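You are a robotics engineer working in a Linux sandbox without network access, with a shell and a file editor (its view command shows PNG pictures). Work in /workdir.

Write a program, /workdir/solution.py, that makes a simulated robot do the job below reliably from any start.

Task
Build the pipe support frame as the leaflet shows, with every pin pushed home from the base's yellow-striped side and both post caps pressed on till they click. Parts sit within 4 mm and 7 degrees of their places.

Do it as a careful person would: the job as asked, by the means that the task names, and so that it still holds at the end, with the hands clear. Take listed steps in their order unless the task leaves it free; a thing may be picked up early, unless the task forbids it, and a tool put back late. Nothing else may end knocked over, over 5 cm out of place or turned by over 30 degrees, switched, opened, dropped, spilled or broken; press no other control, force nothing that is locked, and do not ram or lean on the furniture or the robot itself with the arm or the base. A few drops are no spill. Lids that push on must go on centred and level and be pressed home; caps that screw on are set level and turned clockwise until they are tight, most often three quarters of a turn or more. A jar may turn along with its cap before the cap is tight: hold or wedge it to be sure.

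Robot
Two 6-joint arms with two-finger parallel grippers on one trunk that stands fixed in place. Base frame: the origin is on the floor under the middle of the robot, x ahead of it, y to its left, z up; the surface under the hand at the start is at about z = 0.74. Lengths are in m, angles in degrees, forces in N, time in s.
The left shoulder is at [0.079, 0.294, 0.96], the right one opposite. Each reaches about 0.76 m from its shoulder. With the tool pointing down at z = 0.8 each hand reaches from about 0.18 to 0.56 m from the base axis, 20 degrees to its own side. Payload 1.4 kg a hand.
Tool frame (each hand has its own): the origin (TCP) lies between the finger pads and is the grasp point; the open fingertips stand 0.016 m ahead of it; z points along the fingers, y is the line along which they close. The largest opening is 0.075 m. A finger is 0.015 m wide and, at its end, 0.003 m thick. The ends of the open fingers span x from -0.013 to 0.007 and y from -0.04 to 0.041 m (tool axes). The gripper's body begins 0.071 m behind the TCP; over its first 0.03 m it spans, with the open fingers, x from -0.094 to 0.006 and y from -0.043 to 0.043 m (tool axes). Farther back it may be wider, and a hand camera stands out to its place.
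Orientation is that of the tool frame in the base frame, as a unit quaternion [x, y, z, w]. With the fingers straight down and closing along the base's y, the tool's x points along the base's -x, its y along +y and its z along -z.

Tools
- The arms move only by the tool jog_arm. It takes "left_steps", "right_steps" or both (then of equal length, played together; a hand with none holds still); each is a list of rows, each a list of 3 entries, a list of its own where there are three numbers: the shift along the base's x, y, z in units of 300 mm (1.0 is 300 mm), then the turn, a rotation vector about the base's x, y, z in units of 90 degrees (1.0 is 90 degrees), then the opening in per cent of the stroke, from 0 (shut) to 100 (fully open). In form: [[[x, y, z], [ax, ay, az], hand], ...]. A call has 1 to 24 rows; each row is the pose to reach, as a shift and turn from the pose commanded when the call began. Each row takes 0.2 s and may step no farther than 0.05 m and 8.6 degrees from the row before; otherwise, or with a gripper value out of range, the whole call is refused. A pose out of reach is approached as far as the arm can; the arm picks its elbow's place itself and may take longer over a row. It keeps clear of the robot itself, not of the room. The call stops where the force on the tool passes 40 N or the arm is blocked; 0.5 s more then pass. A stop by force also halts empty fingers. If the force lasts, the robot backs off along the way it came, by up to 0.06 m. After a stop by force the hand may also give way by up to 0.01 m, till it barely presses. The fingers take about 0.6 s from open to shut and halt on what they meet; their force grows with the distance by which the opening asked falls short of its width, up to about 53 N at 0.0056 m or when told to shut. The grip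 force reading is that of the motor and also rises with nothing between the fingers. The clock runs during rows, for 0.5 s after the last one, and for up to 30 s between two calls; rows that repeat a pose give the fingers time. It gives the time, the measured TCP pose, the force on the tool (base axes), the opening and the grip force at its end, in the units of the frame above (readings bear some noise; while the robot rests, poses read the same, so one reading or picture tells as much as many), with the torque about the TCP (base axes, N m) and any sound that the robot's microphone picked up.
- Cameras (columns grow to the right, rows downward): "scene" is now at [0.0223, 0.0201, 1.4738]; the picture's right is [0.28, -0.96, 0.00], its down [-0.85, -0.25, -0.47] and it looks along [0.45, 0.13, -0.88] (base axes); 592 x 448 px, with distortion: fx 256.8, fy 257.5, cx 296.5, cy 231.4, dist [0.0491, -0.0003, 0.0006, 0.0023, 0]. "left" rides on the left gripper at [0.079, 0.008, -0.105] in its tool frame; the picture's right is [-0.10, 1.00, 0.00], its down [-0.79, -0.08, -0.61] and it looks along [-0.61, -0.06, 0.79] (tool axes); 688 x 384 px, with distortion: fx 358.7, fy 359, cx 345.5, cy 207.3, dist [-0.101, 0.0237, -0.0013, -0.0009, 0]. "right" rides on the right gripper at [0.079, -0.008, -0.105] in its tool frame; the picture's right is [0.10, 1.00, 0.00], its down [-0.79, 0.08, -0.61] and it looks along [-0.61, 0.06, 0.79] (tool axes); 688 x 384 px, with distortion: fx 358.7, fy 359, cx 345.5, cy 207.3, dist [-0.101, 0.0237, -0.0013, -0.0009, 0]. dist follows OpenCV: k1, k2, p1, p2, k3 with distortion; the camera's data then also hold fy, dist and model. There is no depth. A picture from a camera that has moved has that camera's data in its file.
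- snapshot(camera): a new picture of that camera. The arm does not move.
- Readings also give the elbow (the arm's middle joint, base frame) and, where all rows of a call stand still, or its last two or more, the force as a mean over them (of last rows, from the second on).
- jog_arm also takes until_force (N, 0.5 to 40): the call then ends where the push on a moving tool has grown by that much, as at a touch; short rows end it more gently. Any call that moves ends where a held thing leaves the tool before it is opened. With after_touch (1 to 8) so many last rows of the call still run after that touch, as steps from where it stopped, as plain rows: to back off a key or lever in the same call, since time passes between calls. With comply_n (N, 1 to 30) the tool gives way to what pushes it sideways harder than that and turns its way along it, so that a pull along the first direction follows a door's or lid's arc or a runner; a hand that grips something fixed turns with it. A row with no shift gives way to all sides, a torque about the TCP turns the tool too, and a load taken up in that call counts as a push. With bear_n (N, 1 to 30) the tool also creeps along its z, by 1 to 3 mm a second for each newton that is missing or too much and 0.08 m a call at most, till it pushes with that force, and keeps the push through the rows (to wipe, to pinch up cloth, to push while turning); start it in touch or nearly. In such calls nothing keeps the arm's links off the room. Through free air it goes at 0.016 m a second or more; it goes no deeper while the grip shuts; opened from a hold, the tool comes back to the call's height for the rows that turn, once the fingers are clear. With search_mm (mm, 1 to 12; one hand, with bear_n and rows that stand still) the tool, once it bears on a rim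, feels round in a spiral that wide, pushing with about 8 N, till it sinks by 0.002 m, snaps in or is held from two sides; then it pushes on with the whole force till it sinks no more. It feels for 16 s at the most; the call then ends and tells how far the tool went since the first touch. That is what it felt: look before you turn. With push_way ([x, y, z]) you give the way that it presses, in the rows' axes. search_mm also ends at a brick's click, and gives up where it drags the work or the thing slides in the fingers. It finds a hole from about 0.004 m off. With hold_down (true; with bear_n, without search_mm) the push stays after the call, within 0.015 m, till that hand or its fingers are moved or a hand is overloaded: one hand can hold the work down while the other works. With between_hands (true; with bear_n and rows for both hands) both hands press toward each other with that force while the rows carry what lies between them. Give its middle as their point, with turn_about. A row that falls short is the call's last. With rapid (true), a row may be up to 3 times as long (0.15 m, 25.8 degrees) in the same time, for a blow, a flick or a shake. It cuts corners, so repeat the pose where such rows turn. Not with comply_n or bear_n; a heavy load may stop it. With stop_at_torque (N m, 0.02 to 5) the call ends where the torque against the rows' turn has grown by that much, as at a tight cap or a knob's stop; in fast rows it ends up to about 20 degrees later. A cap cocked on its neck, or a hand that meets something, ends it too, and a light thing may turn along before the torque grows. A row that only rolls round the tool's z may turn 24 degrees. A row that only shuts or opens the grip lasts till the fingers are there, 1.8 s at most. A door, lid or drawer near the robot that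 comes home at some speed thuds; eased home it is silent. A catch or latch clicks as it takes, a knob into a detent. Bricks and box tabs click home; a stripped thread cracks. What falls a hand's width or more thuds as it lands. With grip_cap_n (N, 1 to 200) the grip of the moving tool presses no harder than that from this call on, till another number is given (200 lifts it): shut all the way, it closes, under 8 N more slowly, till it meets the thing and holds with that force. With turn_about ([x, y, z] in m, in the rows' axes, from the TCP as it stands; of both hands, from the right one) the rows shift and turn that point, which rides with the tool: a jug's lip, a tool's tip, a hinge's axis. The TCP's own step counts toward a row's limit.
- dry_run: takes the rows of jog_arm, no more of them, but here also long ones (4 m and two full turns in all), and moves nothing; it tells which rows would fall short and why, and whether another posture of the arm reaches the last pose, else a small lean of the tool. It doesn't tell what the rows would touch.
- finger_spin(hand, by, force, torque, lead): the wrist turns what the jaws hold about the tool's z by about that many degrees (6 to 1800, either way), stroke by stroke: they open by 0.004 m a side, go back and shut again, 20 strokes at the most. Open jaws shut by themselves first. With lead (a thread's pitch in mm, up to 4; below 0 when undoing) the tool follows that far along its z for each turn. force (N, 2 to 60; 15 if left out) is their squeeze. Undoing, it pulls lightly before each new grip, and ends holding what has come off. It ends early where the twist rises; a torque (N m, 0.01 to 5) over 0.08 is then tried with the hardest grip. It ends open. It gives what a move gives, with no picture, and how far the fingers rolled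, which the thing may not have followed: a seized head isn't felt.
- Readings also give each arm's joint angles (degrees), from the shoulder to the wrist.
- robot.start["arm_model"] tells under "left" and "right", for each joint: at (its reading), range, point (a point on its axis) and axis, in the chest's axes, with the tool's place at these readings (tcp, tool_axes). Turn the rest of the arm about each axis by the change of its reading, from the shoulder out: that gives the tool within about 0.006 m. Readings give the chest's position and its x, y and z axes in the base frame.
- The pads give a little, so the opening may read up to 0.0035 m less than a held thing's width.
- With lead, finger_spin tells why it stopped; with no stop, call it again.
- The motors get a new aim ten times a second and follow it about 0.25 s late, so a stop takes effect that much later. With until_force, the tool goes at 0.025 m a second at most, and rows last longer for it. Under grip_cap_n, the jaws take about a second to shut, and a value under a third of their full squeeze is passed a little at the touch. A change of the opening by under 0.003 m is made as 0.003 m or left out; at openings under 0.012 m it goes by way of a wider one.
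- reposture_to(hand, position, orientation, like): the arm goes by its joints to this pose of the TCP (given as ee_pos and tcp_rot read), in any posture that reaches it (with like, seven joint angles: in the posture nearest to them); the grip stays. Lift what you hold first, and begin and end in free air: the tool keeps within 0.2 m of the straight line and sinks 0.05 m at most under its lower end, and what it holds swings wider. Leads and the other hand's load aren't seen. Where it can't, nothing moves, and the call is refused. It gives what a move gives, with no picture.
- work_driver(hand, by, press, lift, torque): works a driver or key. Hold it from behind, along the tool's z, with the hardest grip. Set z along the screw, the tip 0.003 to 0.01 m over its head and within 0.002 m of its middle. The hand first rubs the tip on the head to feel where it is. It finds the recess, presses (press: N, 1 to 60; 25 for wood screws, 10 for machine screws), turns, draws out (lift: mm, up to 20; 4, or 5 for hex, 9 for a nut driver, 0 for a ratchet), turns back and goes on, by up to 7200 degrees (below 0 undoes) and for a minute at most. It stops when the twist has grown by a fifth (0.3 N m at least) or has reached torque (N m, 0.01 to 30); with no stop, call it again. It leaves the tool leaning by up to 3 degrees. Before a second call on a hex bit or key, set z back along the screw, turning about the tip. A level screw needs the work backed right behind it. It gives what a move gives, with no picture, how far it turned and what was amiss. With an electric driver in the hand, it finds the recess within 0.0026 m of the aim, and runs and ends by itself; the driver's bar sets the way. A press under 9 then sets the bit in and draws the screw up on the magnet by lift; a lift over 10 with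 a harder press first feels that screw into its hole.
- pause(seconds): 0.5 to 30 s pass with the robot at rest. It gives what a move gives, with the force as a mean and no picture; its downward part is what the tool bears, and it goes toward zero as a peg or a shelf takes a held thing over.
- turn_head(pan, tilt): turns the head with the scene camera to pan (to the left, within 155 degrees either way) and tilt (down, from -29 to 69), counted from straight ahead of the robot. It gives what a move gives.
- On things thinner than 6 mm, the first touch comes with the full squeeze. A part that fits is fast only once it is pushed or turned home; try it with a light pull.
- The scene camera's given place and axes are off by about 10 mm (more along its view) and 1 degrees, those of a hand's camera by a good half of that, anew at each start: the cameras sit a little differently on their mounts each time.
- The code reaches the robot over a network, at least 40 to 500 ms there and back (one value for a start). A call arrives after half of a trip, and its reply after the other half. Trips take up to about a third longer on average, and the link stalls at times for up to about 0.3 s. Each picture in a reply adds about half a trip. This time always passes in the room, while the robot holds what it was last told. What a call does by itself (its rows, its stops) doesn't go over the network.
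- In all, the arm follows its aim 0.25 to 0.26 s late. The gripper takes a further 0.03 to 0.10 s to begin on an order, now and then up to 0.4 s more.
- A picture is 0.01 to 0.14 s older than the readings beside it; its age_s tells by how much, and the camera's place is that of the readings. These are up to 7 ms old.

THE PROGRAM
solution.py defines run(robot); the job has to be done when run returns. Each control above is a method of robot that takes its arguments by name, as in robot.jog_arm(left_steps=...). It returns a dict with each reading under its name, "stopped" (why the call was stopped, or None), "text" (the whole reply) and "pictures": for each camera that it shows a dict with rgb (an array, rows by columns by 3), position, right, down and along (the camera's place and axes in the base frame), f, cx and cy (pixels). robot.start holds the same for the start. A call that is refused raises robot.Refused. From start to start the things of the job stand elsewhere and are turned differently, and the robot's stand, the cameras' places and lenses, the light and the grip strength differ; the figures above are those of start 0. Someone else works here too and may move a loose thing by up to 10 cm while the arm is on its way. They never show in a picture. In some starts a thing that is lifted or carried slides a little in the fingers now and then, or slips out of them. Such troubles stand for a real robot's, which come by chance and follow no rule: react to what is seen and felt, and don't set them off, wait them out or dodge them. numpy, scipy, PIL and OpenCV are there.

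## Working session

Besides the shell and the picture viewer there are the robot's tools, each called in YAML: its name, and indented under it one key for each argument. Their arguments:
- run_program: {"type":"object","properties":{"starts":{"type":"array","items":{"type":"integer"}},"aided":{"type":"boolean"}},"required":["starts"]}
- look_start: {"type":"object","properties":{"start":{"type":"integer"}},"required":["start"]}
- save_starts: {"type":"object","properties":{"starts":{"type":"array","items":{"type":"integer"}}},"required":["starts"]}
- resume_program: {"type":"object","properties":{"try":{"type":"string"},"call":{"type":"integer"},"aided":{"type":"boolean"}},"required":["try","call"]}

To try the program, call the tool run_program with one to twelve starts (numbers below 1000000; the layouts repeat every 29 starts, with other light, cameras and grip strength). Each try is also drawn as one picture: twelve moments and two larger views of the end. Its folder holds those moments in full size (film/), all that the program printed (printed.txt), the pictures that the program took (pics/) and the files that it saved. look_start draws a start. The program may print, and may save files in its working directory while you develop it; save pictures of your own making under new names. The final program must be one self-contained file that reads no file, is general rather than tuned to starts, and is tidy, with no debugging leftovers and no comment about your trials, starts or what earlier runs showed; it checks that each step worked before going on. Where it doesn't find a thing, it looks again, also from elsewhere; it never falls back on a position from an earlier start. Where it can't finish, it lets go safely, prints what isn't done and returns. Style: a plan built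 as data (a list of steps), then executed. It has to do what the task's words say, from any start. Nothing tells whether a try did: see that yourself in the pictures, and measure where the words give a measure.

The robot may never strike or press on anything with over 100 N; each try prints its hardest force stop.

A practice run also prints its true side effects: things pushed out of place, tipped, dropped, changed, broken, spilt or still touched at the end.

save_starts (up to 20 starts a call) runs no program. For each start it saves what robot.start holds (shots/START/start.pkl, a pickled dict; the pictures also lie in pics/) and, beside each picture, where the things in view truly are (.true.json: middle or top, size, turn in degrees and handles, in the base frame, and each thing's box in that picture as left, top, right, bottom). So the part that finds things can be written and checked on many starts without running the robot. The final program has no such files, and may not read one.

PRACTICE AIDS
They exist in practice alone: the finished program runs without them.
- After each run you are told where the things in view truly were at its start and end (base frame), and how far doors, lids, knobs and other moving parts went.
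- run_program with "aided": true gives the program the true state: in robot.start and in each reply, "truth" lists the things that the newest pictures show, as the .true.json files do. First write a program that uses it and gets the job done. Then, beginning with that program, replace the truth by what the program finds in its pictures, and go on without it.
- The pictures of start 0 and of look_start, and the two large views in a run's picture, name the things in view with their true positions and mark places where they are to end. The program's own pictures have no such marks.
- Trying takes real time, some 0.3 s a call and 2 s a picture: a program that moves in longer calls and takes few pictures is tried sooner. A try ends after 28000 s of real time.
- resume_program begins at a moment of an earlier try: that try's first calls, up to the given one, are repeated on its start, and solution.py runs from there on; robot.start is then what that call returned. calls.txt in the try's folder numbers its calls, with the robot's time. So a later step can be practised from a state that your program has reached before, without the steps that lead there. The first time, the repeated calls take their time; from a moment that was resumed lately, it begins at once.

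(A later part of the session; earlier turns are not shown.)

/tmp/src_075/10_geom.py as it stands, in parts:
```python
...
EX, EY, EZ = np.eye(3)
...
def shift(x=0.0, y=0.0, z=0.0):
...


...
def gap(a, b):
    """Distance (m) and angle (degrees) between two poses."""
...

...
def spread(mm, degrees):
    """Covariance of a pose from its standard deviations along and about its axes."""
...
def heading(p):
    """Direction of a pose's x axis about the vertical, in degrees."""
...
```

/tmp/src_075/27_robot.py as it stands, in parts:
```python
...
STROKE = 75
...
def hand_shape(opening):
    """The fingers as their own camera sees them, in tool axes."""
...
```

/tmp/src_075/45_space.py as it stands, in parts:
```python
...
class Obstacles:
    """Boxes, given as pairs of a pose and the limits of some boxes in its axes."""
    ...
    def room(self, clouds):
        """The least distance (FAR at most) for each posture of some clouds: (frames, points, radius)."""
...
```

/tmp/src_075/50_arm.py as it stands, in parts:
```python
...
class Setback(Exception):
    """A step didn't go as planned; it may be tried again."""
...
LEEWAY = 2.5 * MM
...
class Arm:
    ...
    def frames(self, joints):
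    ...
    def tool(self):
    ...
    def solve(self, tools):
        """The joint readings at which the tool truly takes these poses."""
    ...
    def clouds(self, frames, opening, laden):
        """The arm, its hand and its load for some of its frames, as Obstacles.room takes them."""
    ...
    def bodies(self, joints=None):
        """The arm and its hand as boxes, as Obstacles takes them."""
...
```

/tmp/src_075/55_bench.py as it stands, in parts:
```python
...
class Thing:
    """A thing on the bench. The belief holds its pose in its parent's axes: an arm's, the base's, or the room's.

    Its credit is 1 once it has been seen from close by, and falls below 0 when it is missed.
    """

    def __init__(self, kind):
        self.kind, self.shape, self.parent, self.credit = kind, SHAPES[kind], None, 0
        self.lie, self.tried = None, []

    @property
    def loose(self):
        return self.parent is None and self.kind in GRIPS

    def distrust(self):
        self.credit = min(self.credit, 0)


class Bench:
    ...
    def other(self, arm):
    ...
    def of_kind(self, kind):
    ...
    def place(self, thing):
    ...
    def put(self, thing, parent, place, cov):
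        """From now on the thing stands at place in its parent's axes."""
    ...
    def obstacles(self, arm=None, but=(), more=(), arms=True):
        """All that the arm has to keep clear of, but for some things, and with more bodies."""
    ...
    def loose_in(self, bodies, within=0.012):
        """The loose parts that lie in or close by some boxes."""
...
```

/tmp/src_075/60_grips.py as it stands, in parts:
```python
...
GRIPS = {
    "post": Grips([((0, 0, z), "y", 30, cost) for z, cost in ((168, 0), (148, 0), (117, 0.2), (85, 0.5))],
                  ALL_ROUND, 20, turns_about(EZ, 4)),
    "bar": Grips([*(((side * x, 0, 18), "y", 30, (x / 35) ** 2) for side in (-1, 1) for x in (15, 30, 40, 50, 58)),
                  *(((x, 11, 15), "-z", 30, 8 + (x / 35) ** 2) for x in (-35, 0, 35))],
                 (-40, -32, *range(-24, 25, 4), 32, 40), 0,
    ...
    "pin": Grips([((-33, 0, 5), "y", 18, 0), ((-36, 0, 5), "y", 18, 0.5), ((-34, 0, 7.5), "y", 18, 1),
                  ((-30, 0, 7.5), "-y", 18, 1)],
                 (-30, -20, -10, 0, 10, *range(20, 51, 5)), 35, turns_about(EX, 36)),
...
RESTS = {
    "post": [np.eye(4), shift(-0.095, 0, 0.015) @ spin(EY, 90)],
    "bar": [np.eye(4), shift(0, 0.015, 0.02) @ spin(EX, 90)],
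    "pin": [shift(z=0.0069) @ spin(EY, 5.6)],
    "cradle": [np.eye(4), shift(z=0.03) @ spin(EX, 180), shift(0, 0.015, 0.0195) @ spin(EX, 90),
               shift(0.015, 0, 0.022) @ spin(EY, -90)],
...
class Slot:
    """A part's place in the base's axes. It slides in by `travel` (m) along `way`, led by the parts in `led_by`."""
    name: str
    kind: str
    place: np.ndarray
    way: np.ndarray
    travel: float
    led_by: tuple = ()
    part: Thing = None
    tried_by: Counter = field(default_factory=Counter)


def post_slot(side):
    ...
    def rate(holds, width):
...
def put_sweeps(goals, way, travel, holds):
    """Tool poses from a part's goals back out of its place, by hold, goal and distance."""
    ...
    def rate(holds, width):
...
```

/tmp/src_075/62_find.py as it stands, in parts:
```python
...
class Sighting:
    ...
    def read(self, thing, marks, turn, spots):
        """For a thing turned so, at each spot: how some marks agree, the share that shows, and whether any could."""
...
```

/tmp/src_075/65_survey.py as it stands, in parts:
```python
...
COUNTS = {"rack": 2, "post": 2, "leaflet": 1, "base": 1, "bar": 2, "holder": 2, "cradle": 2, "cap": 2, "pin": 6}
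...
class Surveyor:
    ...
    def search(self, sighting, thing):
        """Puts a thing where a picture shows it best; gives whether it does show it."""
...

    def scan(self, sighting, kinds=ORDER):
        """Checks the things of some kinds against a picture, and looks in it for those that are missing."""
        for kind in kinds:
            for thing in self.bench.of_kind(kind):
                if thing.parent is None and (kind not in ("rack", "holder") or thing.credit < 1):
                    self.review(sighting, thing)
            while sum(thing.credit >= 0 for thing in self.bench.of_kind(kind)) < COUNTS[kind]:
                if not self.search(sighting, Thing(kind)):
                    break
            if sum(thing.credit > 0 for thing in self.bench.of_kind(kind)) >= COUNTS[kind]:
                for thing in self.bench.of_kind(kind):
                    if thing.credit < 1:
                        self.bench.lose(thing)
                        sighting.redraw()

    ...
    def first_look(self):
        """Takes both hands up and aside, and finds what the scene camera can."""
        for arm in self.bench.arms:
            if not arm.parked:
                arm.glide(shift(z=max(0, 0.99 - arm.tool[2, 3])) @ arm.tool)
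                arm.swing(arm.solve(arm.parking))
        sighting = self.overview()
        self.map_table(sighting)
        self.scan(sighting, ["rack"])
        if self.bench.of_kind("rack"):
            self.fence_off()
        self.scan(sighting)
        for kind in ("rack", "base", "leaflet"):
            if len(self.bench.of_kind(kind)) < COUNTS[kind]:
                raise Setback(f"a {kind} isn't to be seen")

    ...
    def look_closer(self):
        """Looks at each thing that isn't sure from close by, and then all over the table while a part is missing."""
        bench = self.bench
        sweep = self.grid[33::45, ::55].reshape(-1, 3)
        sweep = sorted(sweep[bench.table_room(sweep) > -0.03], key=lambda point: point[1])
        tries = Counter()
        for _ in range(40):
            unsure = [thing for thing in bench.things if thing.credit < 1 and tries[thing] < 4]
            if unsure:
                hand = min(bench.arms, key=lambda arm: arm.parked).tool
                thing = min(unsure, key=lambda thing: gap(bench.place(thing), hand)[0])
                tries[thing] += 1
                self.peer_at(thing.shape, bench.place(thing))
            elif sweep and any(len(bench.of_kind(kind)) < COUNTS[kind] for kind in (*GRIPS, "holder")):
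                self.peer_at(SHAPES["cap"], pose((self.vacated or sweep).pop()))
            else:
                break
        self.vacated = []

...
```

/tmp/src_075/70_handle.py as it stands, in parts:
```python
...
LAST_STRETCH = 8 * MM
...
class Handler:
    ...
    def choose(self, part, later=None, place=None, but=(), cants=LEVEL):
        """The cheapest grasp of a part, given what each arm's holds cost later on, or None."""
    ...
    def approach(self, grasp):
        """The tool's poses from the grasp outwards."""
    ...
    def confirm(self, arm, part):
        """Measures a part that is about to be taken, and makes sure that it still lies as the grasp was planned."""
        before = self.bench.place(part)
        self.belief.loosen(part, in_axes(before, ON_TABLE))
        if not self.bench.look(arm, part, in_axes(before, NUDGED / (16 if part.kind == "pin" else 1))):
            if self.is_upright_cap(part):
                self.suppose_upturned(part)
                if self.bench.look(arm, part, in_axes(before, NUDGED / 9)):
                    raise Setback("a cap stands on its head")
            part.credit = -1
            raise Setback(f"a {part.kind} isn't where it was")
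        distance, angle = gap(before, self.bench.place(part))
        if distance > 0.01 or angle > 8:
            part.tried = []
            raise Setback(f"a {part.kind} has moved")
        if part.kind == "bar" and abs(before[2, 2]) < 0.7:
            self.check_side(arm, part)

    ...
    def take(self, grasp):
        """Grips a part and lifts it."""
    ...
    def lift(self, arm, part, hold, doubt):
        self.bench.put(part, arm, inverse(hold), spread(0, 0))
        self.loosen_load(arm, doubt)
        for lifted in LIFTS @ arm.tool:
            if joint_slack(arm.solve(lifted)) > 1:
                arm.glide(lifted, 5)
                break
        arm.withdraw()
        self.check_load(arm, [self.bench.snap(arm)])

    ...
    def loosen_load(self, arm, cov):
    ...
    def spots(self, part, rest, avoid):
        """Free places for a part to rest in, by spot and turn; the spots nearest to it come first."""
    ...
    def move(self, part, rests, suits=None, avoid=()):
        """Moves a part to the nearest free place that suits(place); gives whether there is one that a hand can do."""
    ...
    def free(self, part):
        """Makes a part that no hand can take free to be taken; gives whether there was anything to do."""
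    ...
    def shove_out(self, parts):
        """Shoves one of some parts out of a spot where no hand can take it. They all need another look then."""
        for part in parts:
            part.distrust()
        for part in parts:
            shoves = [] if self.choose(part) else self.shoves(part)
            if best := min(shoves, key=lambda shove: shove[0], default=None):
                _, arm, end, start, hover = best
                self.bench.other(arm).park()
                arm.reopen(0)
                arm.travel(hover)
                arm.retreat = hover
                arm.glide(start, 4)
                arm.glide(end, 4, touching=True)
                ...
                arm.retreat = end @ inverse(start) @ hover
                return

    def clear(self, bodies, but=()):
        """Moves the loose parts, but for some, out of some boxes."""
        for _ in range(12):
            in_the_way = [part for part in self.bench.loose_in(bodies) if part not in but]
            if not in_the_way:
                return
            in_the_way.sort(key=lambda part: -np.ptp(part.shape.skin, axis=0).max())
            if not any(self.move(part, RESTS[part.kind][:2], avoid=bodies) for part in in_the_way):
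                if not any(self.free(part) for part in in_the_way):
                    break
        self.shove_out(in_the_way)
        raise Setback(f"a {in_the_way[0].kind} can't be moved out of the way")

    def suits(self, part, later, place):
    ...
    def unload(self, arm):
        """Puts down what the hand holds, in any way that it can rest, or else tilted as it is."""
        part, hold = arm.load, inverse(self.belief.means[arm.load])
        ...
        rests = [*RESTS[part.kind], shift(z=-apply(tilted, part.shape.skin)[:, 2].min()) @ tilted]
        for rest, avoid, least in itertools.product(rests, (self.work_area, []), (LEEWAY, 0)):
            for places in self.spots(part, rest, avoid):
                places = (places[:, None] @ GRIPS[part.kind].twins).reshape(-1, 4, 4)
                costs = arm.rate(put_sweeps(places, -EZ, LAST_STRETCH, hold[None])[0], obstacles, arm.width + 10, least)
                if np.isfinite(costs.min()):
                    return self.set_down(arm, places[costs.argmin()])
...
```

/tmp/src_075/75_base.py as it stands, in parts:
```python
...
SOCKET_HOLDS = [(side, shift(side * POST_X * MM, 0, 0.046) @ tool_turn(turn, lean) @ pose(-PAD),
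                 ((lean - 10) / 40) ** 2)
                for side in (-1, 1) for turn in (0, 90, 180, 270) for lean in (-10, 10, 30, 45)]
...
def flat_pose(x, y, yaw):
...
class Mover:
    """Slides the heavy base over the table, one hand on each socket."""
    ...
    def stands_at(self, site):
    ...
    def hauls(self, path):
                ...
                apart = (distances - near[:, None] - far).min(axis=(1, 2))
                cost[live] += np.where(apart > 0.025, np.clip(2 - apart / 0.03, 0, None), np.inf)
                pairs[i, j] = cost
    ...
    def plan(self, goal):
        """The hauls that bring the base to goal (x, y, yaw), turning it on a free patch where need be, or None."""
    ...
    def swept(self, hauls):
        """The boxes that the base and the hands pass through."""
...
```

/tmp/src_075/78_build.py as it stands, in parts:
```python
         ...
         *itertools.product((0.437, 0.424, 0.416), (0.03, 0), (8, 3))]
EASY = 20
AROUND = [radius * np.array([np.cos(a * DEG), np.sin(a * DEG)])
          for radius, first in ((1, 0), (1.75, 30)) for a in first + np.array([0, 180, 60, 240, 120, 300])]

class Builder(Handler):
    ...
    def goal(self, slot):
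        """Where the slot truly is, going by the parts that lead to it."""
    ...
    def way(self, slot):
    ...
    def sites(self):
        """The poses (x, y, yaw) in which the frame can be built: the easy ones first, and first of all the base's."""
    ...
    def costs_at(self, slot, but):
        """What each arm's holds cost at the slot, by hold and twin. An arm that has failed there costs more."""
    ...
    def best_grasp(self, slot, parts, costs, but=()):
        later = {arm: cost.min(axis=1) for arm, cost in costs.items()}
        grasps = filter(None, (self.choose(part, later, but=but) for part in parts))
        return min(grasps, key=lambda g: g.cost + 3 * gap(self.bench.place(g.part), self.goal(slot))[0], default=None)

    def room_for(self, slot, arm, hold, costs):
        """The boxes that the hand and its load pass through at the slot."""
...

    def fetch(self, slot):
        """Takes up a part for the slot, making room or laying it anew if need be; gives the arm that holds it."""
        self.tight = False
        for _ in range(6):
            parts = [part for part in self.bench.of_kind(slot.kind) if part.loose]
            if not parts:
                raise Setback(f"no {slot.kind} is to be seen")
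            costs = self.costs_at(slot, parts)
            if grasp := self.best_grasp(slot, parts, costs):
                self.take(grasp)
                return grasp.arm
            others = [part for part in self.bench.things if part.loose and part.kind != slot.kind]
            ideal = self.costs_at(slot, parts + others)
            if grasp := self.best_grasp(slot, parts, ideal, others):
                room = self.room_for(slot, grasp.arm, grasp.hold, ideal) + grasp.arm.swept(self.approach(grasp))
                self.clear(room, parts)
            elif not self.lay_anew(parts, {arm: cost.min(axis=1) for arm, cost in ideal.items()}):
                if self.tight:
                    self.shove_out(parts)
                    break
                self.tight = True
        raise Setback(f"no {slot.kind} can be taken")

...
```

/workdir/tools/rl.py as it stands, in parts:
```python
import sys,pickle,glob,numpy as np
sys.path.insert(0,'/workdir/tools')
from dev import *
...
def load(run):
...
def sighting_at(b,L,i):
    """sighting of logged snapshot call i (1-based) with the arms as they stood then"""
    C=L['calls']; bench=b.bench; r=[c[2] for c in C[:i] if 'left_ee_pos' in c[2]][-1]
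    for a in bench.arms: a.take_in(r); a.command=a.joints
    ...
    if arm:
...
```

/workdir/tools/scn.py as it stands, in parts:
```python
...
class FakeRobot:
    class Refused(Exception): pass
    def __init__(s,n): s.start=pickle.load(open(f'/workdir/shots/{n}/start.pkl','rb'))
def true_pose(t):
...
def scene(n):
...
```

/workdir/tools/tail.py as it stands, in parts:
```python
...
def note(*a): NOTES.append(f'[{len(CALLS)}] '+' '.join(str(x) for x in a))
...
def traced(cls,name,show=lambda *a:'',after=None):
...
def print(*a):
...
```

View /tmp/p60.png

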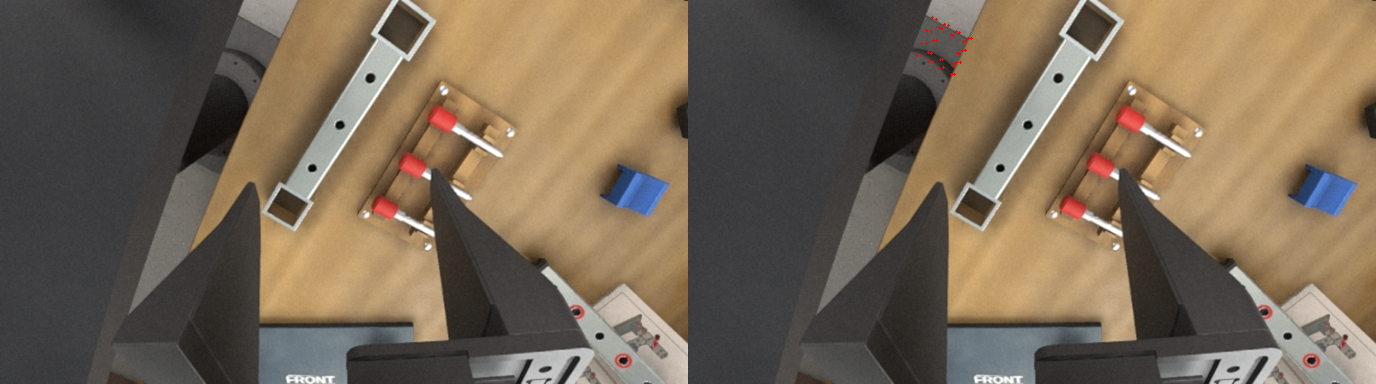

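```bash
cd /workdir; cat > /tmp/t7.py <<'E'
import sys; sys.path.insert(0,'/workdir/tools')
from scn import *
for n in map(int,sys.argv[1:]):
    B=scene(n); b=B.bench; L,R=b.arms; M=Mover(b,b.base); t=time.time()
    for site in B.sites():
        hauls=[] if M.stands_at(site) else M.plan(site)
        if hauls is not None: break
    out=[]
    for h in hauls or []:
        loose=[t for t in b.things if t.loose]
        for a in b.arms: a.width=a.opening=STROKE; a.joints=a.solve(a.parking)
        b.put(b.base,None,h.path[0],spread(1,1)); r=[]
        for a,hold in h.holds.items():
            j=a.solve(shift(z=0.035)@h.path[0]@hold)
            r.append(round(1000*a.room(b.obstacles(a,loose),j)[0])); a.joints=j
        r.append(round(1000*L.room(b.obstacles(L,loose),L.joints)[0]))
        out.append((round(heading(h.path[0])),round(heading(h.path[-1])),r))
    print(n,n%29,np.round(site,2).tolist(),out,round(time.time()-t),flush=True)
E
(tools/py /tmp/t7.py 538 $(seq 0 13) > /tmp/t7a.txt &  tools/py /tmp/t7.py $(seq 14 28) > /tmp/t7b.txt; wait); cat /tmp/t7a.txt /tmp/t7b.txt; ls runs/076_start538/pics | grep png | sort -n | sed -n 20,75p | tr '\n' ' '
```

```text
538 16 [0.44, -0.1, -82.0] [(88, 6, [21, 22, 21]), (6, -82, [22, -7, 5])] 2
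0 0 [0.44, 0.11, -98.0] [(-85, -98, [22, 22, 22])] 1
1 1 [0.44, -0.1, -82.0] [(-158, -82, [21, 22, 21])] 1
2 2 [0.44, -0.1, -82.0] [(-172, -82, [21, 22, 21])] 1
3 3 [0.44, -0.1, -82.0] [(-177, -82, [21, 22, 21])] 1
4 4 [0.44, 0.06, -98.0] [(-125, -98, [22, 22, 22])] 1
5 5 [0.44, 0.06, -98.0] [(-88, -98, [22, 22, 22])] 1
6 6 [0.44, -0.1, -82.0] [(-99, -82, [22, 22, 22])] 1
7 7 [0.44, -0.05, -82.0] [(134, -180, [22, 21, 22]), (-180, -82, [21, 22, 21])] 2
8 8 [0.44, -0.05, -82.0] [(-107, -82, [22, 22, 22])] 1
9 9 [0.44, 0.06, -98.0] [(-15, -49, [23, 21, 23]), (-49, -98, [21, 22, 21])] 1
10 10 [0.44, -0.1, -82.0] [(31, 8, [21, 22, 21]), (8, -82, [22, 13, 15])] 1
11 11 [0.44, 0.06, -98.0] [(88, -179, [22, 21, 22]), (-179, -98, [21, 18, 21])] 2
12 12 [0.44, -0.05, -82.0] [(102, -176, [22, 21, 22]), (-176, -82, [21, 22, 21])] 2
13 13 [0.44, 0.1, -94.0] [] 1
14 14 [0.44, -0.1, -82.0] [(-98, -82, [21, 21, 21])] 1
15 15 [0.44, -0.1, -82.0] [(-92, -82, [22, 22, 22])] 1
16 16 [0.44, -0.1, -82.0] [(88, 6, [21, 22, 21]), (6, -82, [22, -7, 5])] 2
17 17 [0.44, 0.11, -98.0] [(-86, -98, [22, 21, 22])] 1
18 18 [0.44, -0.05, -82.0] [(-92, -82, [21, 21, 21])] 1
19 19 [0.44, 0.06, -98.0] [(-89, -98, [22, 22, 22])] 1
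20 20 [0.44, -0.05, -82.0] [(-100, -82, [22, 22, 22])] 1
21 21 [0.44, 0.11, -98.0] [(-91, -98, [22, 22, 22])] 1
22 22 [0.44, -0.05, -82.0] [(104, 179, [22, 21, 22]), (179, -82, [21, 22, 21])] 2
23 23 [0.44, -0.05, -82.0] [(-104, -82, [22, 22, 22])] 1
24 24 [0.44, -0.05, -82.0] [(-179, -128, [21, 22, 21]), (-128, -82, [22, 21, 22])] 1
25 25 [0.44, -0.05, -82.0] [(-98, -82, [22, 22, 22])] 1
26 26 [0.44, 0.06, -98.0] [(-86, -98, [22, 22, 22])] 1
27 27 [0.44, 0.11, -98.0] [(-77, -98, [22, 21, 22])] 1
28 28 [0.45, -0.05, -87.0] [] 1
068_right.png 070_right.png 073_right.png 078_left.png 081_left.png 086_right.png 090_right.png 098_right.png 101_right.png 111_right.png 119_left.png 122_left.png 129_left.png 133_left.png 144_left.png 153_left.png 157_right.png 178_left.png 180_right.png 192_left.png 198_scene.png 201_left.png 207_scene.png 210_left.png 216_scene.png 219_left.png 225_scene.png 228_left.png 233_scene.png 236_left.png 241_scene.png 244_left.png 249_scene.png 252_left.png 256_right.png 280_left.png 282_right.png 287_right.png 291_left.png 295_left.png 301_left.png 303_left.png 305_left.png 334_left.png 341_right.png 344_right.png 355_right.png 358_right.png 361_right.png 367_left.png 368_right.png 404_right.png 409_right.png 412_right.png 419_right.png 425_right.png 
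```

```bash
cd /workdir; cat src/27_robot.py | sed -n 1,75p; cat src/45_space.py | sed -n 1,50p; cat > /tmp/t8.py <<'E'
import sys; sys.path.insert(0,'/workdir/tools')
from scn import *
B=scene(16); b=B.bench; L,R=b.arms; M=Mover(b,b.base)
for site in B.sites():
    hauls=M.plan(site)
    if hauls is not None: break
h=hauls[1]
for a,hold in h.holds.items():
    a.width=a.opening=STROKE; a.joints=a.solve(shift(z=0.035)@h.path[0]@hold); print(a.name,a.joints,a.tool[:3,3]*1000,[i for i,x in enumerate(SOCKET_HOLDS) if x[1] is hold])
for a,o in((R,L),(L,R)):
  cl=a.clouds(a.frames(a.joints),None,False)
  for i,c in enumerate(cl):
    print(a.name,i,[round(1000*Obstacles([(P,bulk[k:k+1])]).room([c])[0]) for P,bulk in o.bodies() for k in range(len(bulk))])
print(hand_shape(75).bulk*1000)
E
tools/py /tmp/t8.py
```

```text
# ---------------------------------------------------------------- the robot's build (mm)

TABLE = 0.74
STROKE = 75
DOWN = spin(EY, 180)
REST = np.array([0, 0, 90, 0, 90, 0])
JOINT_LOW = np.array([-120, -60, 22, -88, 15, -118])
JOINT_HIGH = np.array([120, 118, 175, 88, 165, 118])
STRETCHED = 36
LEVERS = np.array([0.45, 0.45, 0.38, 0.28, 0.2, 0.14]) * DEG
STIFFNESS = np.array([4.7, 6, 6, 0.3, 0.3, 0.3])
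FREE_LAG = np.array([0.5, 0.8, 1, 2.2, 2.2, 1.2])
MOUNTS = {"left": pose(np.array([79.25, 7.56, -105.39]) * MM, np.array([-28.46, -31.33, 91.77]) * DEG),
          "right": pose(np.array([79.25, -7.71, -103.74]) * MM, np.array([-30.57, -27.7, 81.12]) * DEG)}
FINGER_PROFILE = ((7, 16), (-3, 16), (-55, -30), (-94, -38), (-94, -56), (7, -56))
GRIPPER_BODY = (-94, 7), (-44, 44), (-88, -55)
# Limbs as (joint that carries it, end, end, radius), with the arm at rest and its shoulder on y = 0.
LIMBS = ((1, (80, 0, 1000), (80, 0, 1224), 50), (2, (80, 0, 1224), (140, 0, 1284), 50),
         (2, (140, 0, 1284), (325, 0, 1284), 42), (3, (325, 0, 1290), (399, 0, 1345), 38),
         (4, (395, 0, 1284), (420, 0, 1284), 36), (5, (420, 0, 1284), (462, 0, 1284), 30),
         (5, (452, 0, 1250), (452, 0, 1175), 11), (5, (460, -6, 1161), (460, 6, 1161), 16),
         (5, (441, -8, 1154), (441, 8, 1154), 17))
UPPER_ARM = np.array([((32, 128), (-38, 38), (930, 1224))]) * MM
# The robot's stand, its camera pole, the table top and the room's bounds, in m.
ROOM = np.array([((-0.3, 0.162), (-0.44, 0.44), (0.78, 0.86)), ((-0.07, 0.01), (-0.04, 0.04), (0.86, 1.6)),
                 ((-0.07, 0.08), (-0.09, 0.09), (1.38, 1.6)), ((-1, 2), (-2, 2), (0, TABLE)),
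                 ((0.9, 2), (-2, 2), (0, 2)), ((-1, 2), (0.9, 2), (0, 2)), ((-1, 2), (-2, -0.85), (0, 2))])
SHOULDERS = np.array([((-0.02, 0.108), (y - 0.06, y + 0.06), (0.86, 0.96)) for y in (-0.3, 0.3)])
STAND = box(*ROOM[0] / MM)


def tool_turn(yaw, pitch):
    """The tool pointing down, then pitched forward and turned about the vertical."""
    return spin(EZ, yaw) @ spin(EY, -pitch) @ DOWN


def rest_frames(side):
    """The six joints' frames (z along the axis) and the tool's, with the arm at rest; side is 1 for the left."""
    points = (60, 960), (80, 960), (80, 1224), (325, 1284), (399, 1284), (399, 1284), (565.3, 1240)
    turns = (EX, 90 + 90 * side), *[(EX, -90)] * 3, (EX, 90 - 90 * side), (EY, -90 * side), (EY, 90)
    return np.array([shift(x * MM, 0.3 * side, z * MM) @ spin(*turn) for (x, z), turn in zip(points, turns)])


def chain(links, joints):
    """The frames of the six joints and of the tool, for each row of joint angles."""
    angles = (np.atleast_2d(joints) - REST) * DEG
    turns = np.tile(np.eye(4), (len(angles), 6, 1, 1))
    turns[..., 0, 0] = turns[..., 1, 1] = np.cos(angles)
    turns[..., 1, 0], turns[..., 0, 1] = np.sin(angles), -np.sin(angles)
    frames = [np.eye(4)]
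    for j in range(6):
        frames.append(frames[-1] @ links[j] @ turns[:, j])
    return np.stack(frames[1:] + [frames[-1] @ links[6]], axis=1)


def joints_for(side, tools):
    """Joint angles of the flawless arm for each tool pose; out of reach, the arm is stretched."""
    x, z = tools[:, :3, 0], tools[:, :3, 2]
    wrist = tools[:, :3, 3] - 0.1663 * z - 0.044 * x - [0.06, 0.3 * side, 0.96]
    out = unit(wrist * [1, 1, 0])
    pitch = np.arctan2(-z[:, 2], (z * out).sum(1))
    sideways = np.arcsin(np.clip((z * np.cross(EZ, out)).sum(1), -1, 1))
    r, v = (wrist * out).sum(1) - 0.02 - 0.074 * np.cos(pitch), wrist[:, 2] + 0.074 * np.sin(pitch)
    upper, fore = 0.264, np.hypot(0.245, 0.06)
    bend = np.arccos(np.clip((r * r + v * v - upper ** 2 - fore ** 2) / (2 * upper * fore), -1, 1))
    shoulder = np.arctan2(r, v) - np.arctan2(fore * np.sin(bend), upper + fore * np.cos(bend))
    elbow = bend + np.arctan2(0.06, 0.245)
    level = -np.sin(pitch)[:, None] * out - np.cos(pitch)[:, None] * EZ
    roll = np.arctan2((x * np.cross(z, level)).sum(1), (x * level).sum(1))
    return np.column_stack([-side * np.arctan2(out[:, 1], out[:, 0]), shoulder, elbow,
                            pitch - shoulder - elbow + np.pi / 2, np.pi / 2 + side * sideways, -side * roll]) / DEG




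# ---------------------------------------------------------------- keeping clear

FAR = 0.05


class Obstacles:
    """Boxes, given as pairs of a pose and the limits of some boxes in its axes."""

    def __init__(self, bodies):
        bodies = [(np.eye(4), np.zeros((0, 3, 2))), *bodies]
        self.into = np.concatenate([inverse(place @ shifts(bulk.mean(axis=2))) for place, bulk in bodies])[:, :3]
        self.halves = np.concatenate([np.diff(bulk)[..., 0] / 2 for _, bulk in bodies])

    @staticmethod
    def _depth(local, halves):
        over = np.abs(local) - halves
        return np.sqrt((np.maximum(over, 0) ** 2).sum(axis=-2)) + np.minimum(over.max(axis=-2), 0)

    def room(self, clouds):
        """The least distance (FAR at most) for each posture of some clouds: (frames, points, radius)."""
        least = np.full(len(clouds[0][0]), FAR)
        for frames, points, radius in clouds:
            middle = (points.min(axis=0) + points.max(axis=0)) / 2
            reach = np.linalg.norm(points - middle, axis=1).max() + radius + FAR
            near = self._depth(self.into @ (frames @ np.r_[middle, 1]).T, self.halves[..., None]) < reach
            points = np.vstack([points.T, np.ones(len(points))]).astype(np.float32)
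            boxes, postures = np.nonzero(near)
            for first in range(0, len(boxes), 500):
                b, p = boxes[first:first + 500], postures[first:first + 500]
                local = (self.into[b] @ frames[p]).astype(np.float32) @ points
                depth = self._depth(local, self.halves[b, :, None].astype(np.float32))
                np.minimum.at(least, p, depth.min(axis=1) - radius)
        return least


def joint_line(a, b, pitch):
    """Postures from a to b, both included, between which no part of the arm moves much over pitch."""
    return np.linspace(a, b, 2 + int(np.linalg.norm((b - a) * LEVERS) / pitch))


def way_out(posture, room, rng):
    """A trail of postures that leads from a tight place to where there is more room(postures)."""
    trail, best = [posture], room(posture[None])[0]
    for step in np.geomspace(0.004, 0.02, 12):
        if best > 0.03:
            break
        near = trail[-1] + step * unit(rng.normal(size=(40, 6))) / LEVERS
        rooms = np.where(joint_slack(near) > 1, room(near), -1)
left [55.3 56.8 54.4 64.  98.8 60.9] [ 328.5 -110.5  826.7] [1]
right [ 18.8  57.4  54.8  60.4  60.8 -75.2] [529.9 -93.5 825.7] [22]
right 0 [50, 50, 50, 50, 50, 50, 18, 31, 49, 50, 50, 50, 50]
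right 1 [50, 50, 50, 50, 50, 50, -7, 15, 46, 50, 50, 50, 50]
right 2 [50, 50, 50, 50, 50, 50, 9, 6, 50, 50, 50, 50, 50]
right 3 [50, 50, 50, 50, 50, 50, 50, 50, 50, 50, 50, 50, 50]
right 4 [50, 50, 50, 50, 50, 50, 50, 50, 50, 50, 50, 50, 50]
right 5 [50, 50, 50, 50, 50, 50, 50, 50, 50, 50, 50, 50, 50]
right 6 [50, 50, 50, 50, 50, 50, 50, 50, 50, 50, 50, 50, 50]
right 7 [50, 50, 50, 50, 50, 50, 50, 50, 50, 50, 50, 50, 50]
right 8 [50, 50, 50, 50, 50, 50, 50, 50, 50, 50, 50, 50, 50]
right 9 [50, 50, 50, 50, 50, 50, 50, 50, 50, 50, 50, 50, 50]
left 0 [50, 50, 50, 50, 50, 50, 50, 50, 50, 50, 50, 50, 50]
left 1 [50, 50, 50, 50, 50, 50, 50, 50, 50, 50, 50, 50, 50]
left 2 [50, 50, 50, 50, 9, 19, 13, 50, 50, 50, 50, 50, 50]
left 3 [50, 50, 50, 50, 8, 19, 5, 50, 50, 50, 50, 50, 50]
left 4 [50, 50, 50, 50, 50, 50, 50, 50, 50, 50, 50, 50, 50]
left 5 [50, 50, 50, 50, 50, 50, 50, 50, 50, 50, 50, 50, 50]
left 6 [50, 50, 50, 50, 50, 50, 50, 50, 50, 50, 50, 50, 50]
left 7 [50, 50, 50, 50, 50, 50, 50, 50, 50, 50, 50, 50, 50]
left 8 [50, 50, 50, 50, 50, 50, 50, 50, 50, 50, 50, 50, 50]
left 9 [50, 50, 50, 50, 50, 50, 50, 50, 50, 50, 50, 50, 50]
[[[-24.    7. ]
  [-45.5  45.5]
  [ -3.   16. ]]

 [[-60.    7. ]
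  [-53.5  53.5]
  [-30.   -3. ]]

 [[-94.    7. ]
  [-64.5  64.5]
  [-56.  -30. ]]

 [[-94.    7. ]
  [-44.   44. ]
  [-88.  -55. ]]]
```

```bash
cd /workdir; tools/py - <<'E'
import re
def sub(f,a,b):
    s=open(f).read(); assert s.count(a)==1,(f,a,s.count(a)); open(f,'w').write(s.replace(a,b))
# arms near each other while hauling
sub('src/75_base.py',"np.clip(2 - apart / 0.03, 0, None), np.inf)","np.clip(6.5 - apart / 0.01, 0, None) ** 2, np.inf)")
# blind pin hold
sub('src/60_grips.py','((-30, 0, 7.5), "-y", 18, 1)]','((-30, 0, 7.5), "-y", 18, 5)]')
sub('src/60_grips.py',"    tried_by: Counter = field(default_factory=Counter)\n","    tried_by: Counter = field(default_factory=Counter)\n    choosy: bool = True     # whether room is still to be made for a better grasp than a clumsy one\n")
sub('src/78_build.py','''        self.tight = False
        for _ in range(6):
            parts = [part for part in self.bench.of_kind(slot.kind) if part.loose]
            if not parts:
                raise Setback(f"no {slot.kind} is to be seen")
            costs = self.costs_at(slot, parts)
            if grasp := self.best_grasp(slot, parts, costs):
                self.take(grasp)
                return grasp.arm
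            others = [part for part in self.bench.things if part.loose and part.kind != slot.kind]
            ideal = self.costs_at(slot, parts + others)
            if grasp := self.best_grasp(slot, parts, ideal, others):
                room = self.room_for(slot, grasp.arm, grasp.hold, ideal) + grasp.arm.swept(self.approach(grasp))
                self.clear(room, parts)
            elif not''','''        self.tight = False
        for _ in range(7):
            parts = [part for part in self.bench.of_kind(slot.kind) if part.loose]
            if not parts:
                raise Setback(f"no {slot.kind} is to be seen")
            grasp = self.best_grasp(slot, parts, self.costs_at(slot, parts))
            if grasp and (grasp.cost < CLUMSY or not slot.choosy):
                self.take(grasp)
                return grasp.arm
            others = [part for part in self.bench.things if part.loose and part.kind != slot.kind]
            ideal = self.costs_at(slot, parts + others)
            if best := self.best_grasp(slot, parts, ideal, others):
                room = self.room_for(slot, best.arm, best.hold, ideal) + best.arm.swept(self.approach(best))
                slot.choosy = slot.choosy and not grasp
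                if not grasp:
                    self.clear(room, parts)
                elif best.cost < grasp.cost - 2:
                    self.make_room(room, parts)
            elif not''')
sub('src/78_build.py',"EASY = 20\n","EASY = 20\nCLUMSY = 6\n")
sub('src/78_build.py','''        grasps = filter(None, (self.choose(part, later, but=but) for part in parts))
        return min(grasps, key=lambda g: g.cost + 3 * gap(self.bench.place(g.part), self.goal(slot))[0], default=None)
''','''        grasps = filter(None, (self.choose(part, later, but=but) for part in parts))
        far = {part: 3 * gap(self.bench.place(part), self.goal(slot))[0] for part in parts}
        return min(grasps, key=lambda grasp: (grasp.part.suspect, grasp.cost + far[grasp.part]), default=None)
''')
sub('src/70_handle.py','''    def clear(self, bodies, but=()):
        """Moves the loose parts, but for some, out of some boxes."""
        for _ in range(12):
            in_the_way = [part for part in self.bench.loose_in(bodies) if part not in but]
            if not in_the_way:
                return
            in_the_way.sort(key=lambda part: -np.ptp(part.shape.skin, axis=0).max())
            if not any(self.move(part, RESTS[part.kind][:2], avoid=bodies) for part in in_the_way):
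                if not any(self.free(part) for part in in_the_way):
                    break
        self.shove_out(in_the_way)
        raise Setback(f"a {in_the_way[0].kind} can't be moved out of the way")
''','''    def make_room(self, bodies, but=()):
        """Carries the loose parts, but for some, out of some boxes; gives those that stay in the way."""
        for _ in range(12):
            in_the_way = [part for part in self.bench.loose_in(bodies) if part not in but]
            in_the_way.sort(key=lambda part: -np.ptp(part.shape.skin, axis=0).max())
            if not any(self.move(part, RESTS[part.kind][:2], avoid=bodies) for part in in_the_way):
                if not any(self.free(part) for part in in_the_way):
                    break
        return in_the_way

    def clear(self, bodies, but=()):
        if stuck := self.make_room(bodies, but):
            self.shove_out(stuck)
            raise Setback(f"a {stuck[0].kind} can't be moved out of the way")
''')
# a load that keeps the fingers too low is let fall the last stretch
sub('src/70_handle.py','''        """Puts down what the hand holds, in any way that it can rest, or else tilted as it is."""''',
'''        """Puts down what the hand holds in any way that it can rest, else tilted as it is, else from just above."""''')
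sub('src/70_handle.py','''        for rest, avoid, least in itertools.product(rests, (self.work_area, []), (LEEWAY, 0)):
            for places in self.spots(part, rest, avoid):
                places = (places[:, None] @ GRIPS[part.kind].twins).reshape(-1, 4, 4)
                costs = arm.rate(put_sweeps(places, -EZ, LAST_STRETCH, hold[None])[0], obstacles, arm.width + 10, least)
''','''        for fall, rest, avoid, least in itertools.product((0, LAST_STRETCH), rests, (self.work_area, []), (LEEWAY, 0)):
            for places in self.spots(part, rest, avoid):
                places = (places[:, None] @ GRIPS[part.kind].twins).reshape(-1, 4, 4)
                sweeps = shift(z=fall) @ put_sweeps(places, -EZ, LAST_STRETCH, hold[None])[0]
                costs = arm.rate(sweeps, obstacles, arm.width + 10, least)
''')
# suspects
sub('src/55_bench.py','''    Its credit is 1 once it has been seen from close by, and falls below 0 when it is missed.
''','''    Its credit is 1 once it has been seen from close by, and falls below 0 when it is missed. Its letdowns count
    how often a hand has found it gone or beyond its means.
''')
sub('src/55_bench.py',"        self.lie, self.tried = None, []\n","        self.lie, self.tried, self.letdowns = None, [], 0\n")
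sub('src/55_bench.py','''    def distrust(self):
''','''    @property
    def suspect(self):
        """Whether it may be a trick of the eye, with the true part lying elsewhere."""
        return self.letdowns > 1

    def distrust(self):
''')
sub('src/70_handle.py','''            part.credit = -1
            raise Setback(f"a {part.kind} isn't where it was")''','''            part.credit = -1
            part.letdowns += 1
            raise Setback(f"a {part.kind} isn't where it was")''')
sub('src/70_handle.py','''        for part in parts:
            part.distrust()
        for part in parts:
            shoves''','''        for part in parts:
            part.distrust()
            part.letdowns += 1
        for part in parts:
            shoves''')
sub('src/70_handle.py','''        self.loosen_load(arm, doubt)
        for lifted''','''        self.loosen_load(arm, doubt)
        part.letdowns = 0
        for lifted''')
sub('src/65_survey.py','''            while sum(thing.credit >= 0 for thing in self.bench.of_kind(kind)) < COUNTS[kind]:
                if not self.search(sighting, Thing(kind)):
                    break
            if sum(thing.credit > 0 for thing in self.bench.of_kind(kind)) >= COUNTS[kind]:
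''','''            while self.lacks(kind, 0) and self.search(sighting, Thing(kind)):
                pass
            if not self.lacks(kind, 1):
''')
sub('src/65_survey.py','''    def scan(self, sighting''','''    def lacks(self, kind, credit=-np.inf):
        """Whether some of a kind are missing, counting those that have so much credit and aren't suspect."""
        return sum(thing.credit >= credit and not thing.suspect for thing in self.bench.of_kind(kind)) < COUNTS[kind]

    def scan(self, sighting''')
sub('src/65_survey.py',"            if len(self.bench.of_kind(kind)) < COUNTS[kind]:\n                raise Setback(f\"a {kind} isn't","            if self.lacks(kind):\n                raise Setback(f\"a {kind} isn't")
sub('src/65_survey.py',"elif sweep and any(len(bench.of_kind(kind)) < COUNTS[kind] for kind in (*GRIPS, \"holder\")):","elif sweep and any(map(self.lacks, (*GRIPS, \"holder\"))):")
E
tools/build.sh; cat tools/dev.py | head -20; (tools/py /tmp/t7.py 538 $(seq 0 13) > /tmp/t7a.txt &  tools/py /tmp/t7.py $(seq 14 28) > /tmp/t7b.txt; wait); cat /tmp/t7a.txt /tmp/t7b.txt | grep -v "\[(-[0-9]*, -[0-9]*, \[2[0-9], 2[0-9], 2[0-9]\])\]"; cat tools/sitemc.py
```

```text
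import glob,sys,os
sys.path.insert(0,'/workdir/tools')
import lg, kin
from mont import mont
for _f in sorted(glob.glob('/workdir/src/[0-8]*.py')): exec(compile(open(_f).read(),_f,'exec'))
np.set_printoptions(precision=2,suppress=True,linewidth=170)
def tpose(t):
    z={'frame pin':t['centre'][2]}.get(t['name'],t['foot_top_z'][0])
    return pose((*t['centre'][:2],z),EZ*t['yaw']*DEG)
def draw(pic,items,scale=3,crop=True,pad=25,size=None,flip=True):
    im=cv2.resize(pic.rgb[:,:,::-1],None,fx=scale,fy=scale,interpolation=cv2.INTER_CUBIC)
    im=(255*(im/255.)**0.8).astype(np.uint8); allp=[]
    for k,(shape,place) in enumerate(items):
        o=Outline(pic,shape,place); allp.append(o.pixels)
        for p in o.pixels: cv2.circle(im,tuple(int(round(v)) for v in ((p+.5)*scale-.5)*8),8 if scale>=2 else 4,[(0,255,0),(255,0,255),(0,255,255),(255,255,0)][k%4],-1,cv2.LINE_AA,3)
    A=np.vstack(allp) if allp else []
    if crop and len(A):
        lo=np.maximum(A.min(0)-pad,0)*scale; hi=(A.max(0)+pad)*scale
        im=im[int(lo[1]):int(hi[1]),int(lo[0]):int(hi[0])]
    if size: 
538 16 [0.44, -0.1, -82.0] [(88, -177, [22, 21, 22]), (-177, -82, [21, 23, 21])] 2
7 7 [0.44, -0.05, -82.0] [(134, -180, [22, 21, 22]), (-180, -82, [21, 22, 21])] 2
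9 9 [0.44, 0.06, -98.0] [(-15, -49, [23, 21, 23]), (-49, -98, [21, 22, 21])] 2
10 10 [0.44, -0.1, -82.0] [(31, 8, [21, 21, 21]), (8, -82, [22, 21, 22])] 1
11 11 [0.44, 0.06, -98.0] [(88, -179, [22, 21, 22]), (-179, -98, [21, 22, 21])] 2
12 12 [0.44, -0.05, -82.0] [(102, -176, [22, 21, 22]), (-176, -82, [21, 22, 21])] 2
13 13 [0.44, 0.1, -94.0] [] 1
16 16 [0.44, -0.1, -82.0] [(88, -177, [22, 21, 22]), (-177, -82, [21, 23, 21])] 2
22 22 [0.44, -0.05, -82.0] [(104, -169, [22, 21, 22]), (-169, -82, [21, 23, 21])] 2
24 24 [0.44, -0.05, -82.0] [(-179, -128, [21, 22, 21]), (-128, -82, [22, 21, 22])] 2
28 28 [0.45, -0.05, -87.0] [] 1
from scn import *
import sys
seed=int(sys.argv[1]); rng=np.random.default_rng(seed); wild=len(sys.argv)>3
for it in range(int(sys.argv[2])):
    n=int(rng.integers(29)); B=scene(n); b=B.bench
    for l in b.of_kind('leaflet'): b.lose(l)
    y0=np.mean([b.place(r)[1,3] for r in b.of_kind('rack')]); lx=rng.uniform(.625,.66) if wild else rng.uniform(.625,.70); ly=y0+rng.uniform(-.12,.12); la=rng.uniform(-10,10)
    b.put(Thing('leaflet'),None,pose((lx,ly,TABLE),EZ*la*DEG)@shift(-0.0965)@spin(EY,LEAFLET_LEAN),spread(5,1))
    if b.gap_to_fixtures(B.base,b.place(B.base))<0.003: continue
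    off=shift(*rng.normal(size=2)*0.007); arms=shift(*(off[:2,3]+rng.normal(size=2)*0.005))
    for t in b.things: b.belief.means[t]=off@b.belief.means[t]
    for a in b.arms: b.belief.means[a,0]=inverse(a.links[0])@shift(*(off[:2,3]+rng.normal(size=2)*0.005))@a.links[0]
    M=Mover(b,B.base); t=time.time(); k=0; got=None
    for site in B.sites():
        k+=1; h=[] if M.stands_at(site) else M.plan(site)
        if h is not None: got=site; break
    print('OK  ' if got else 'FAIL',n,'leaf',round(lx,3),round(ly-y0,3),round(la),'y0',round(y0,2),'off',(off[:2,3]*1000).round(),'tried',k,got and (np.array(got)-[0,y0,0]).round(3).tolist(),round(time.time()-t),flush=True)
```

```bash
cd /workdir; tools/py - <<'E'
def sub(f,a,b):
    s=open(f).read(); assert s.count(a)==1,(f,a,s.count(a)); open(f,'w').write(s.replace(a,b))
sub('src/78_build.py','''        far = {part: 3 * gap(self.bench.place(part), self.goal(slot))[0] for part in parts}
        return min(grasps, key=lambda grasp: (grasp.part.suspect, grasp.cost + far[grasp.part]), default=None)
''','''        return min(grasps, key=lambda g: g.cost + 3 * gap(self.bench.place(g.part), self.goal(slot))[0], default=None)
''')
sub('src/78_build.py','''    def fetch(self, slot):''','''    def stock(self, kind):
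        """The loose parts of a kind, but for suspect ones that have let the hands down more often than another."""
        parts = [part for part in self.bench.of_kind(kind) if part.loose]
        if not parts:
            raise Setback(f"no {kind} is to be seen")
        return [part for part in parts if not part.suspect or all(part.letdowns <= other.letdowns for other in parts)]

    def fetch(self, slot):''')
sub('src/78_build.py','''            parts = [part for part in self.bench.of_kind(slot.kind) if part.loose]
            if not parts:
                raise Setback(f"no {slot.kind} is to be seen")
''','''            parts = self.stock(slot.kind)
''')
sub('src/78_build.py',"if part.loose and part.kind != slot.kind]","if part.loose and part not in parts]")
E
sed -n '/def stock/,/def tool_for/p' src/78_build.py
(tools/py tools/sitemc.py 1 40 w > /tmp/s1.txt & tools/py tools/sitemc.py 2 40 > /tmp/s2.txt; wait); cut -c1-4 /tmp/s1.txt | sort | uniq -c;  cut -c1-4 /tmp/s2.txt | sort | uniq -c; grep FAIL /tmp/s1.txt /tmp/s2.txt
```

```text
    def stock(self, kind):
        """The loose parts of a kind, but for suspect ones that have let the hands down more often than another."""
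        parts = [part for part in self.bench.of_kind(kind) if part.loose]
        if not parts:
            raise Setback(f"no {kind} is to be seen")
        return [part for part in parts if not part.suspect or all(part.letdowns <= other.letdowns for other in parts)]

    def fetch(self, slot):
        """Takes up a part for the slot, making room or laying it anew if need be; gives the arm that holds it."""
        self.tight = False
        for _ in range(7):
            parts = self.stock(slot.kind)
            grasp = self.best_grasp(slot, parts, self.costs_at(slot, parts))
            if grasp and (grasp.cost < CLUMSY or not slot.choosy):
                self.take(grasp)
                return grasp.arm
            others = [part for part in self.bench.things if part.loose and part not in parts]
            ideal = self.costs_at(slot, parts + others)
            if best := self.best_grasp(slot, parts, ideal, others):
                room = self.room_for(slot, best.arm, best.hold, ideal) + best.arm.swept(self.approach(best))
                slot.choosy = slot.choosy and not grasp
                if not grasp:
                    self.clear(room, parts)
                elif best.cost < grasp.cost - 2:
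                    self.make_room(room, parts)
            elif not self.lay_anew(parts, {arm: cost.min(axis=1) for arm, cost in ideal.items()}):
                if self.tight:
                    self.shove_out(parts)
                    break
                self.tight = True
        raise Setback(f"no {slot.kind} can be taken")

    def tool_for(self, arm, slot, twin, short):
     26 OK  
     29 OK  
```

```bash
cd /workdir; tools/py - <<'E'
import pickle
K={n:pickle.load(open(f'shots/{n}/start.pkl','rb'))['left_ee_pos'] for n in (527,532,538)}
print(K)
open('/tmp/x1.py','w').write('''
KEYS=%r
def which():
    p=BENCH[0].robot.start['left_ee_pos']
    return min(KEYS,key=lambda n:np.linalg.norm(np.array(KEYS[n])-p))
_cs=Surveyor.check_stripe
def cs(self):
    global CLUMSY
    _cs(self); b=self.bench
    if which()==527: CLUMSY=4
    if which()==532:
        cap=min(b.of_kind('cap'),key=lambda c:b.place(c)[1,3]); note('PHANTOM for',xyz(b.place(cap)))
        b.put(cap,None,flat_pose(0.176,0.252,0),spread(1,1)); cap.credit=1
Surveyor.check_stripe=cs
traced(Handler,'make_room',lambda s,*a:'',lambda s,r,*a:len(r))
''' % {k:list(map(float,v)) for k,v in K.items()})
E
tools/dv /tmp/x1.py
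```

```text
{527: [0.3034, 0.138, 1.0056], 532: [0.2684, 0.0481, 0.9622], 538: [0.314, 0.1162, 0.9618]}
```

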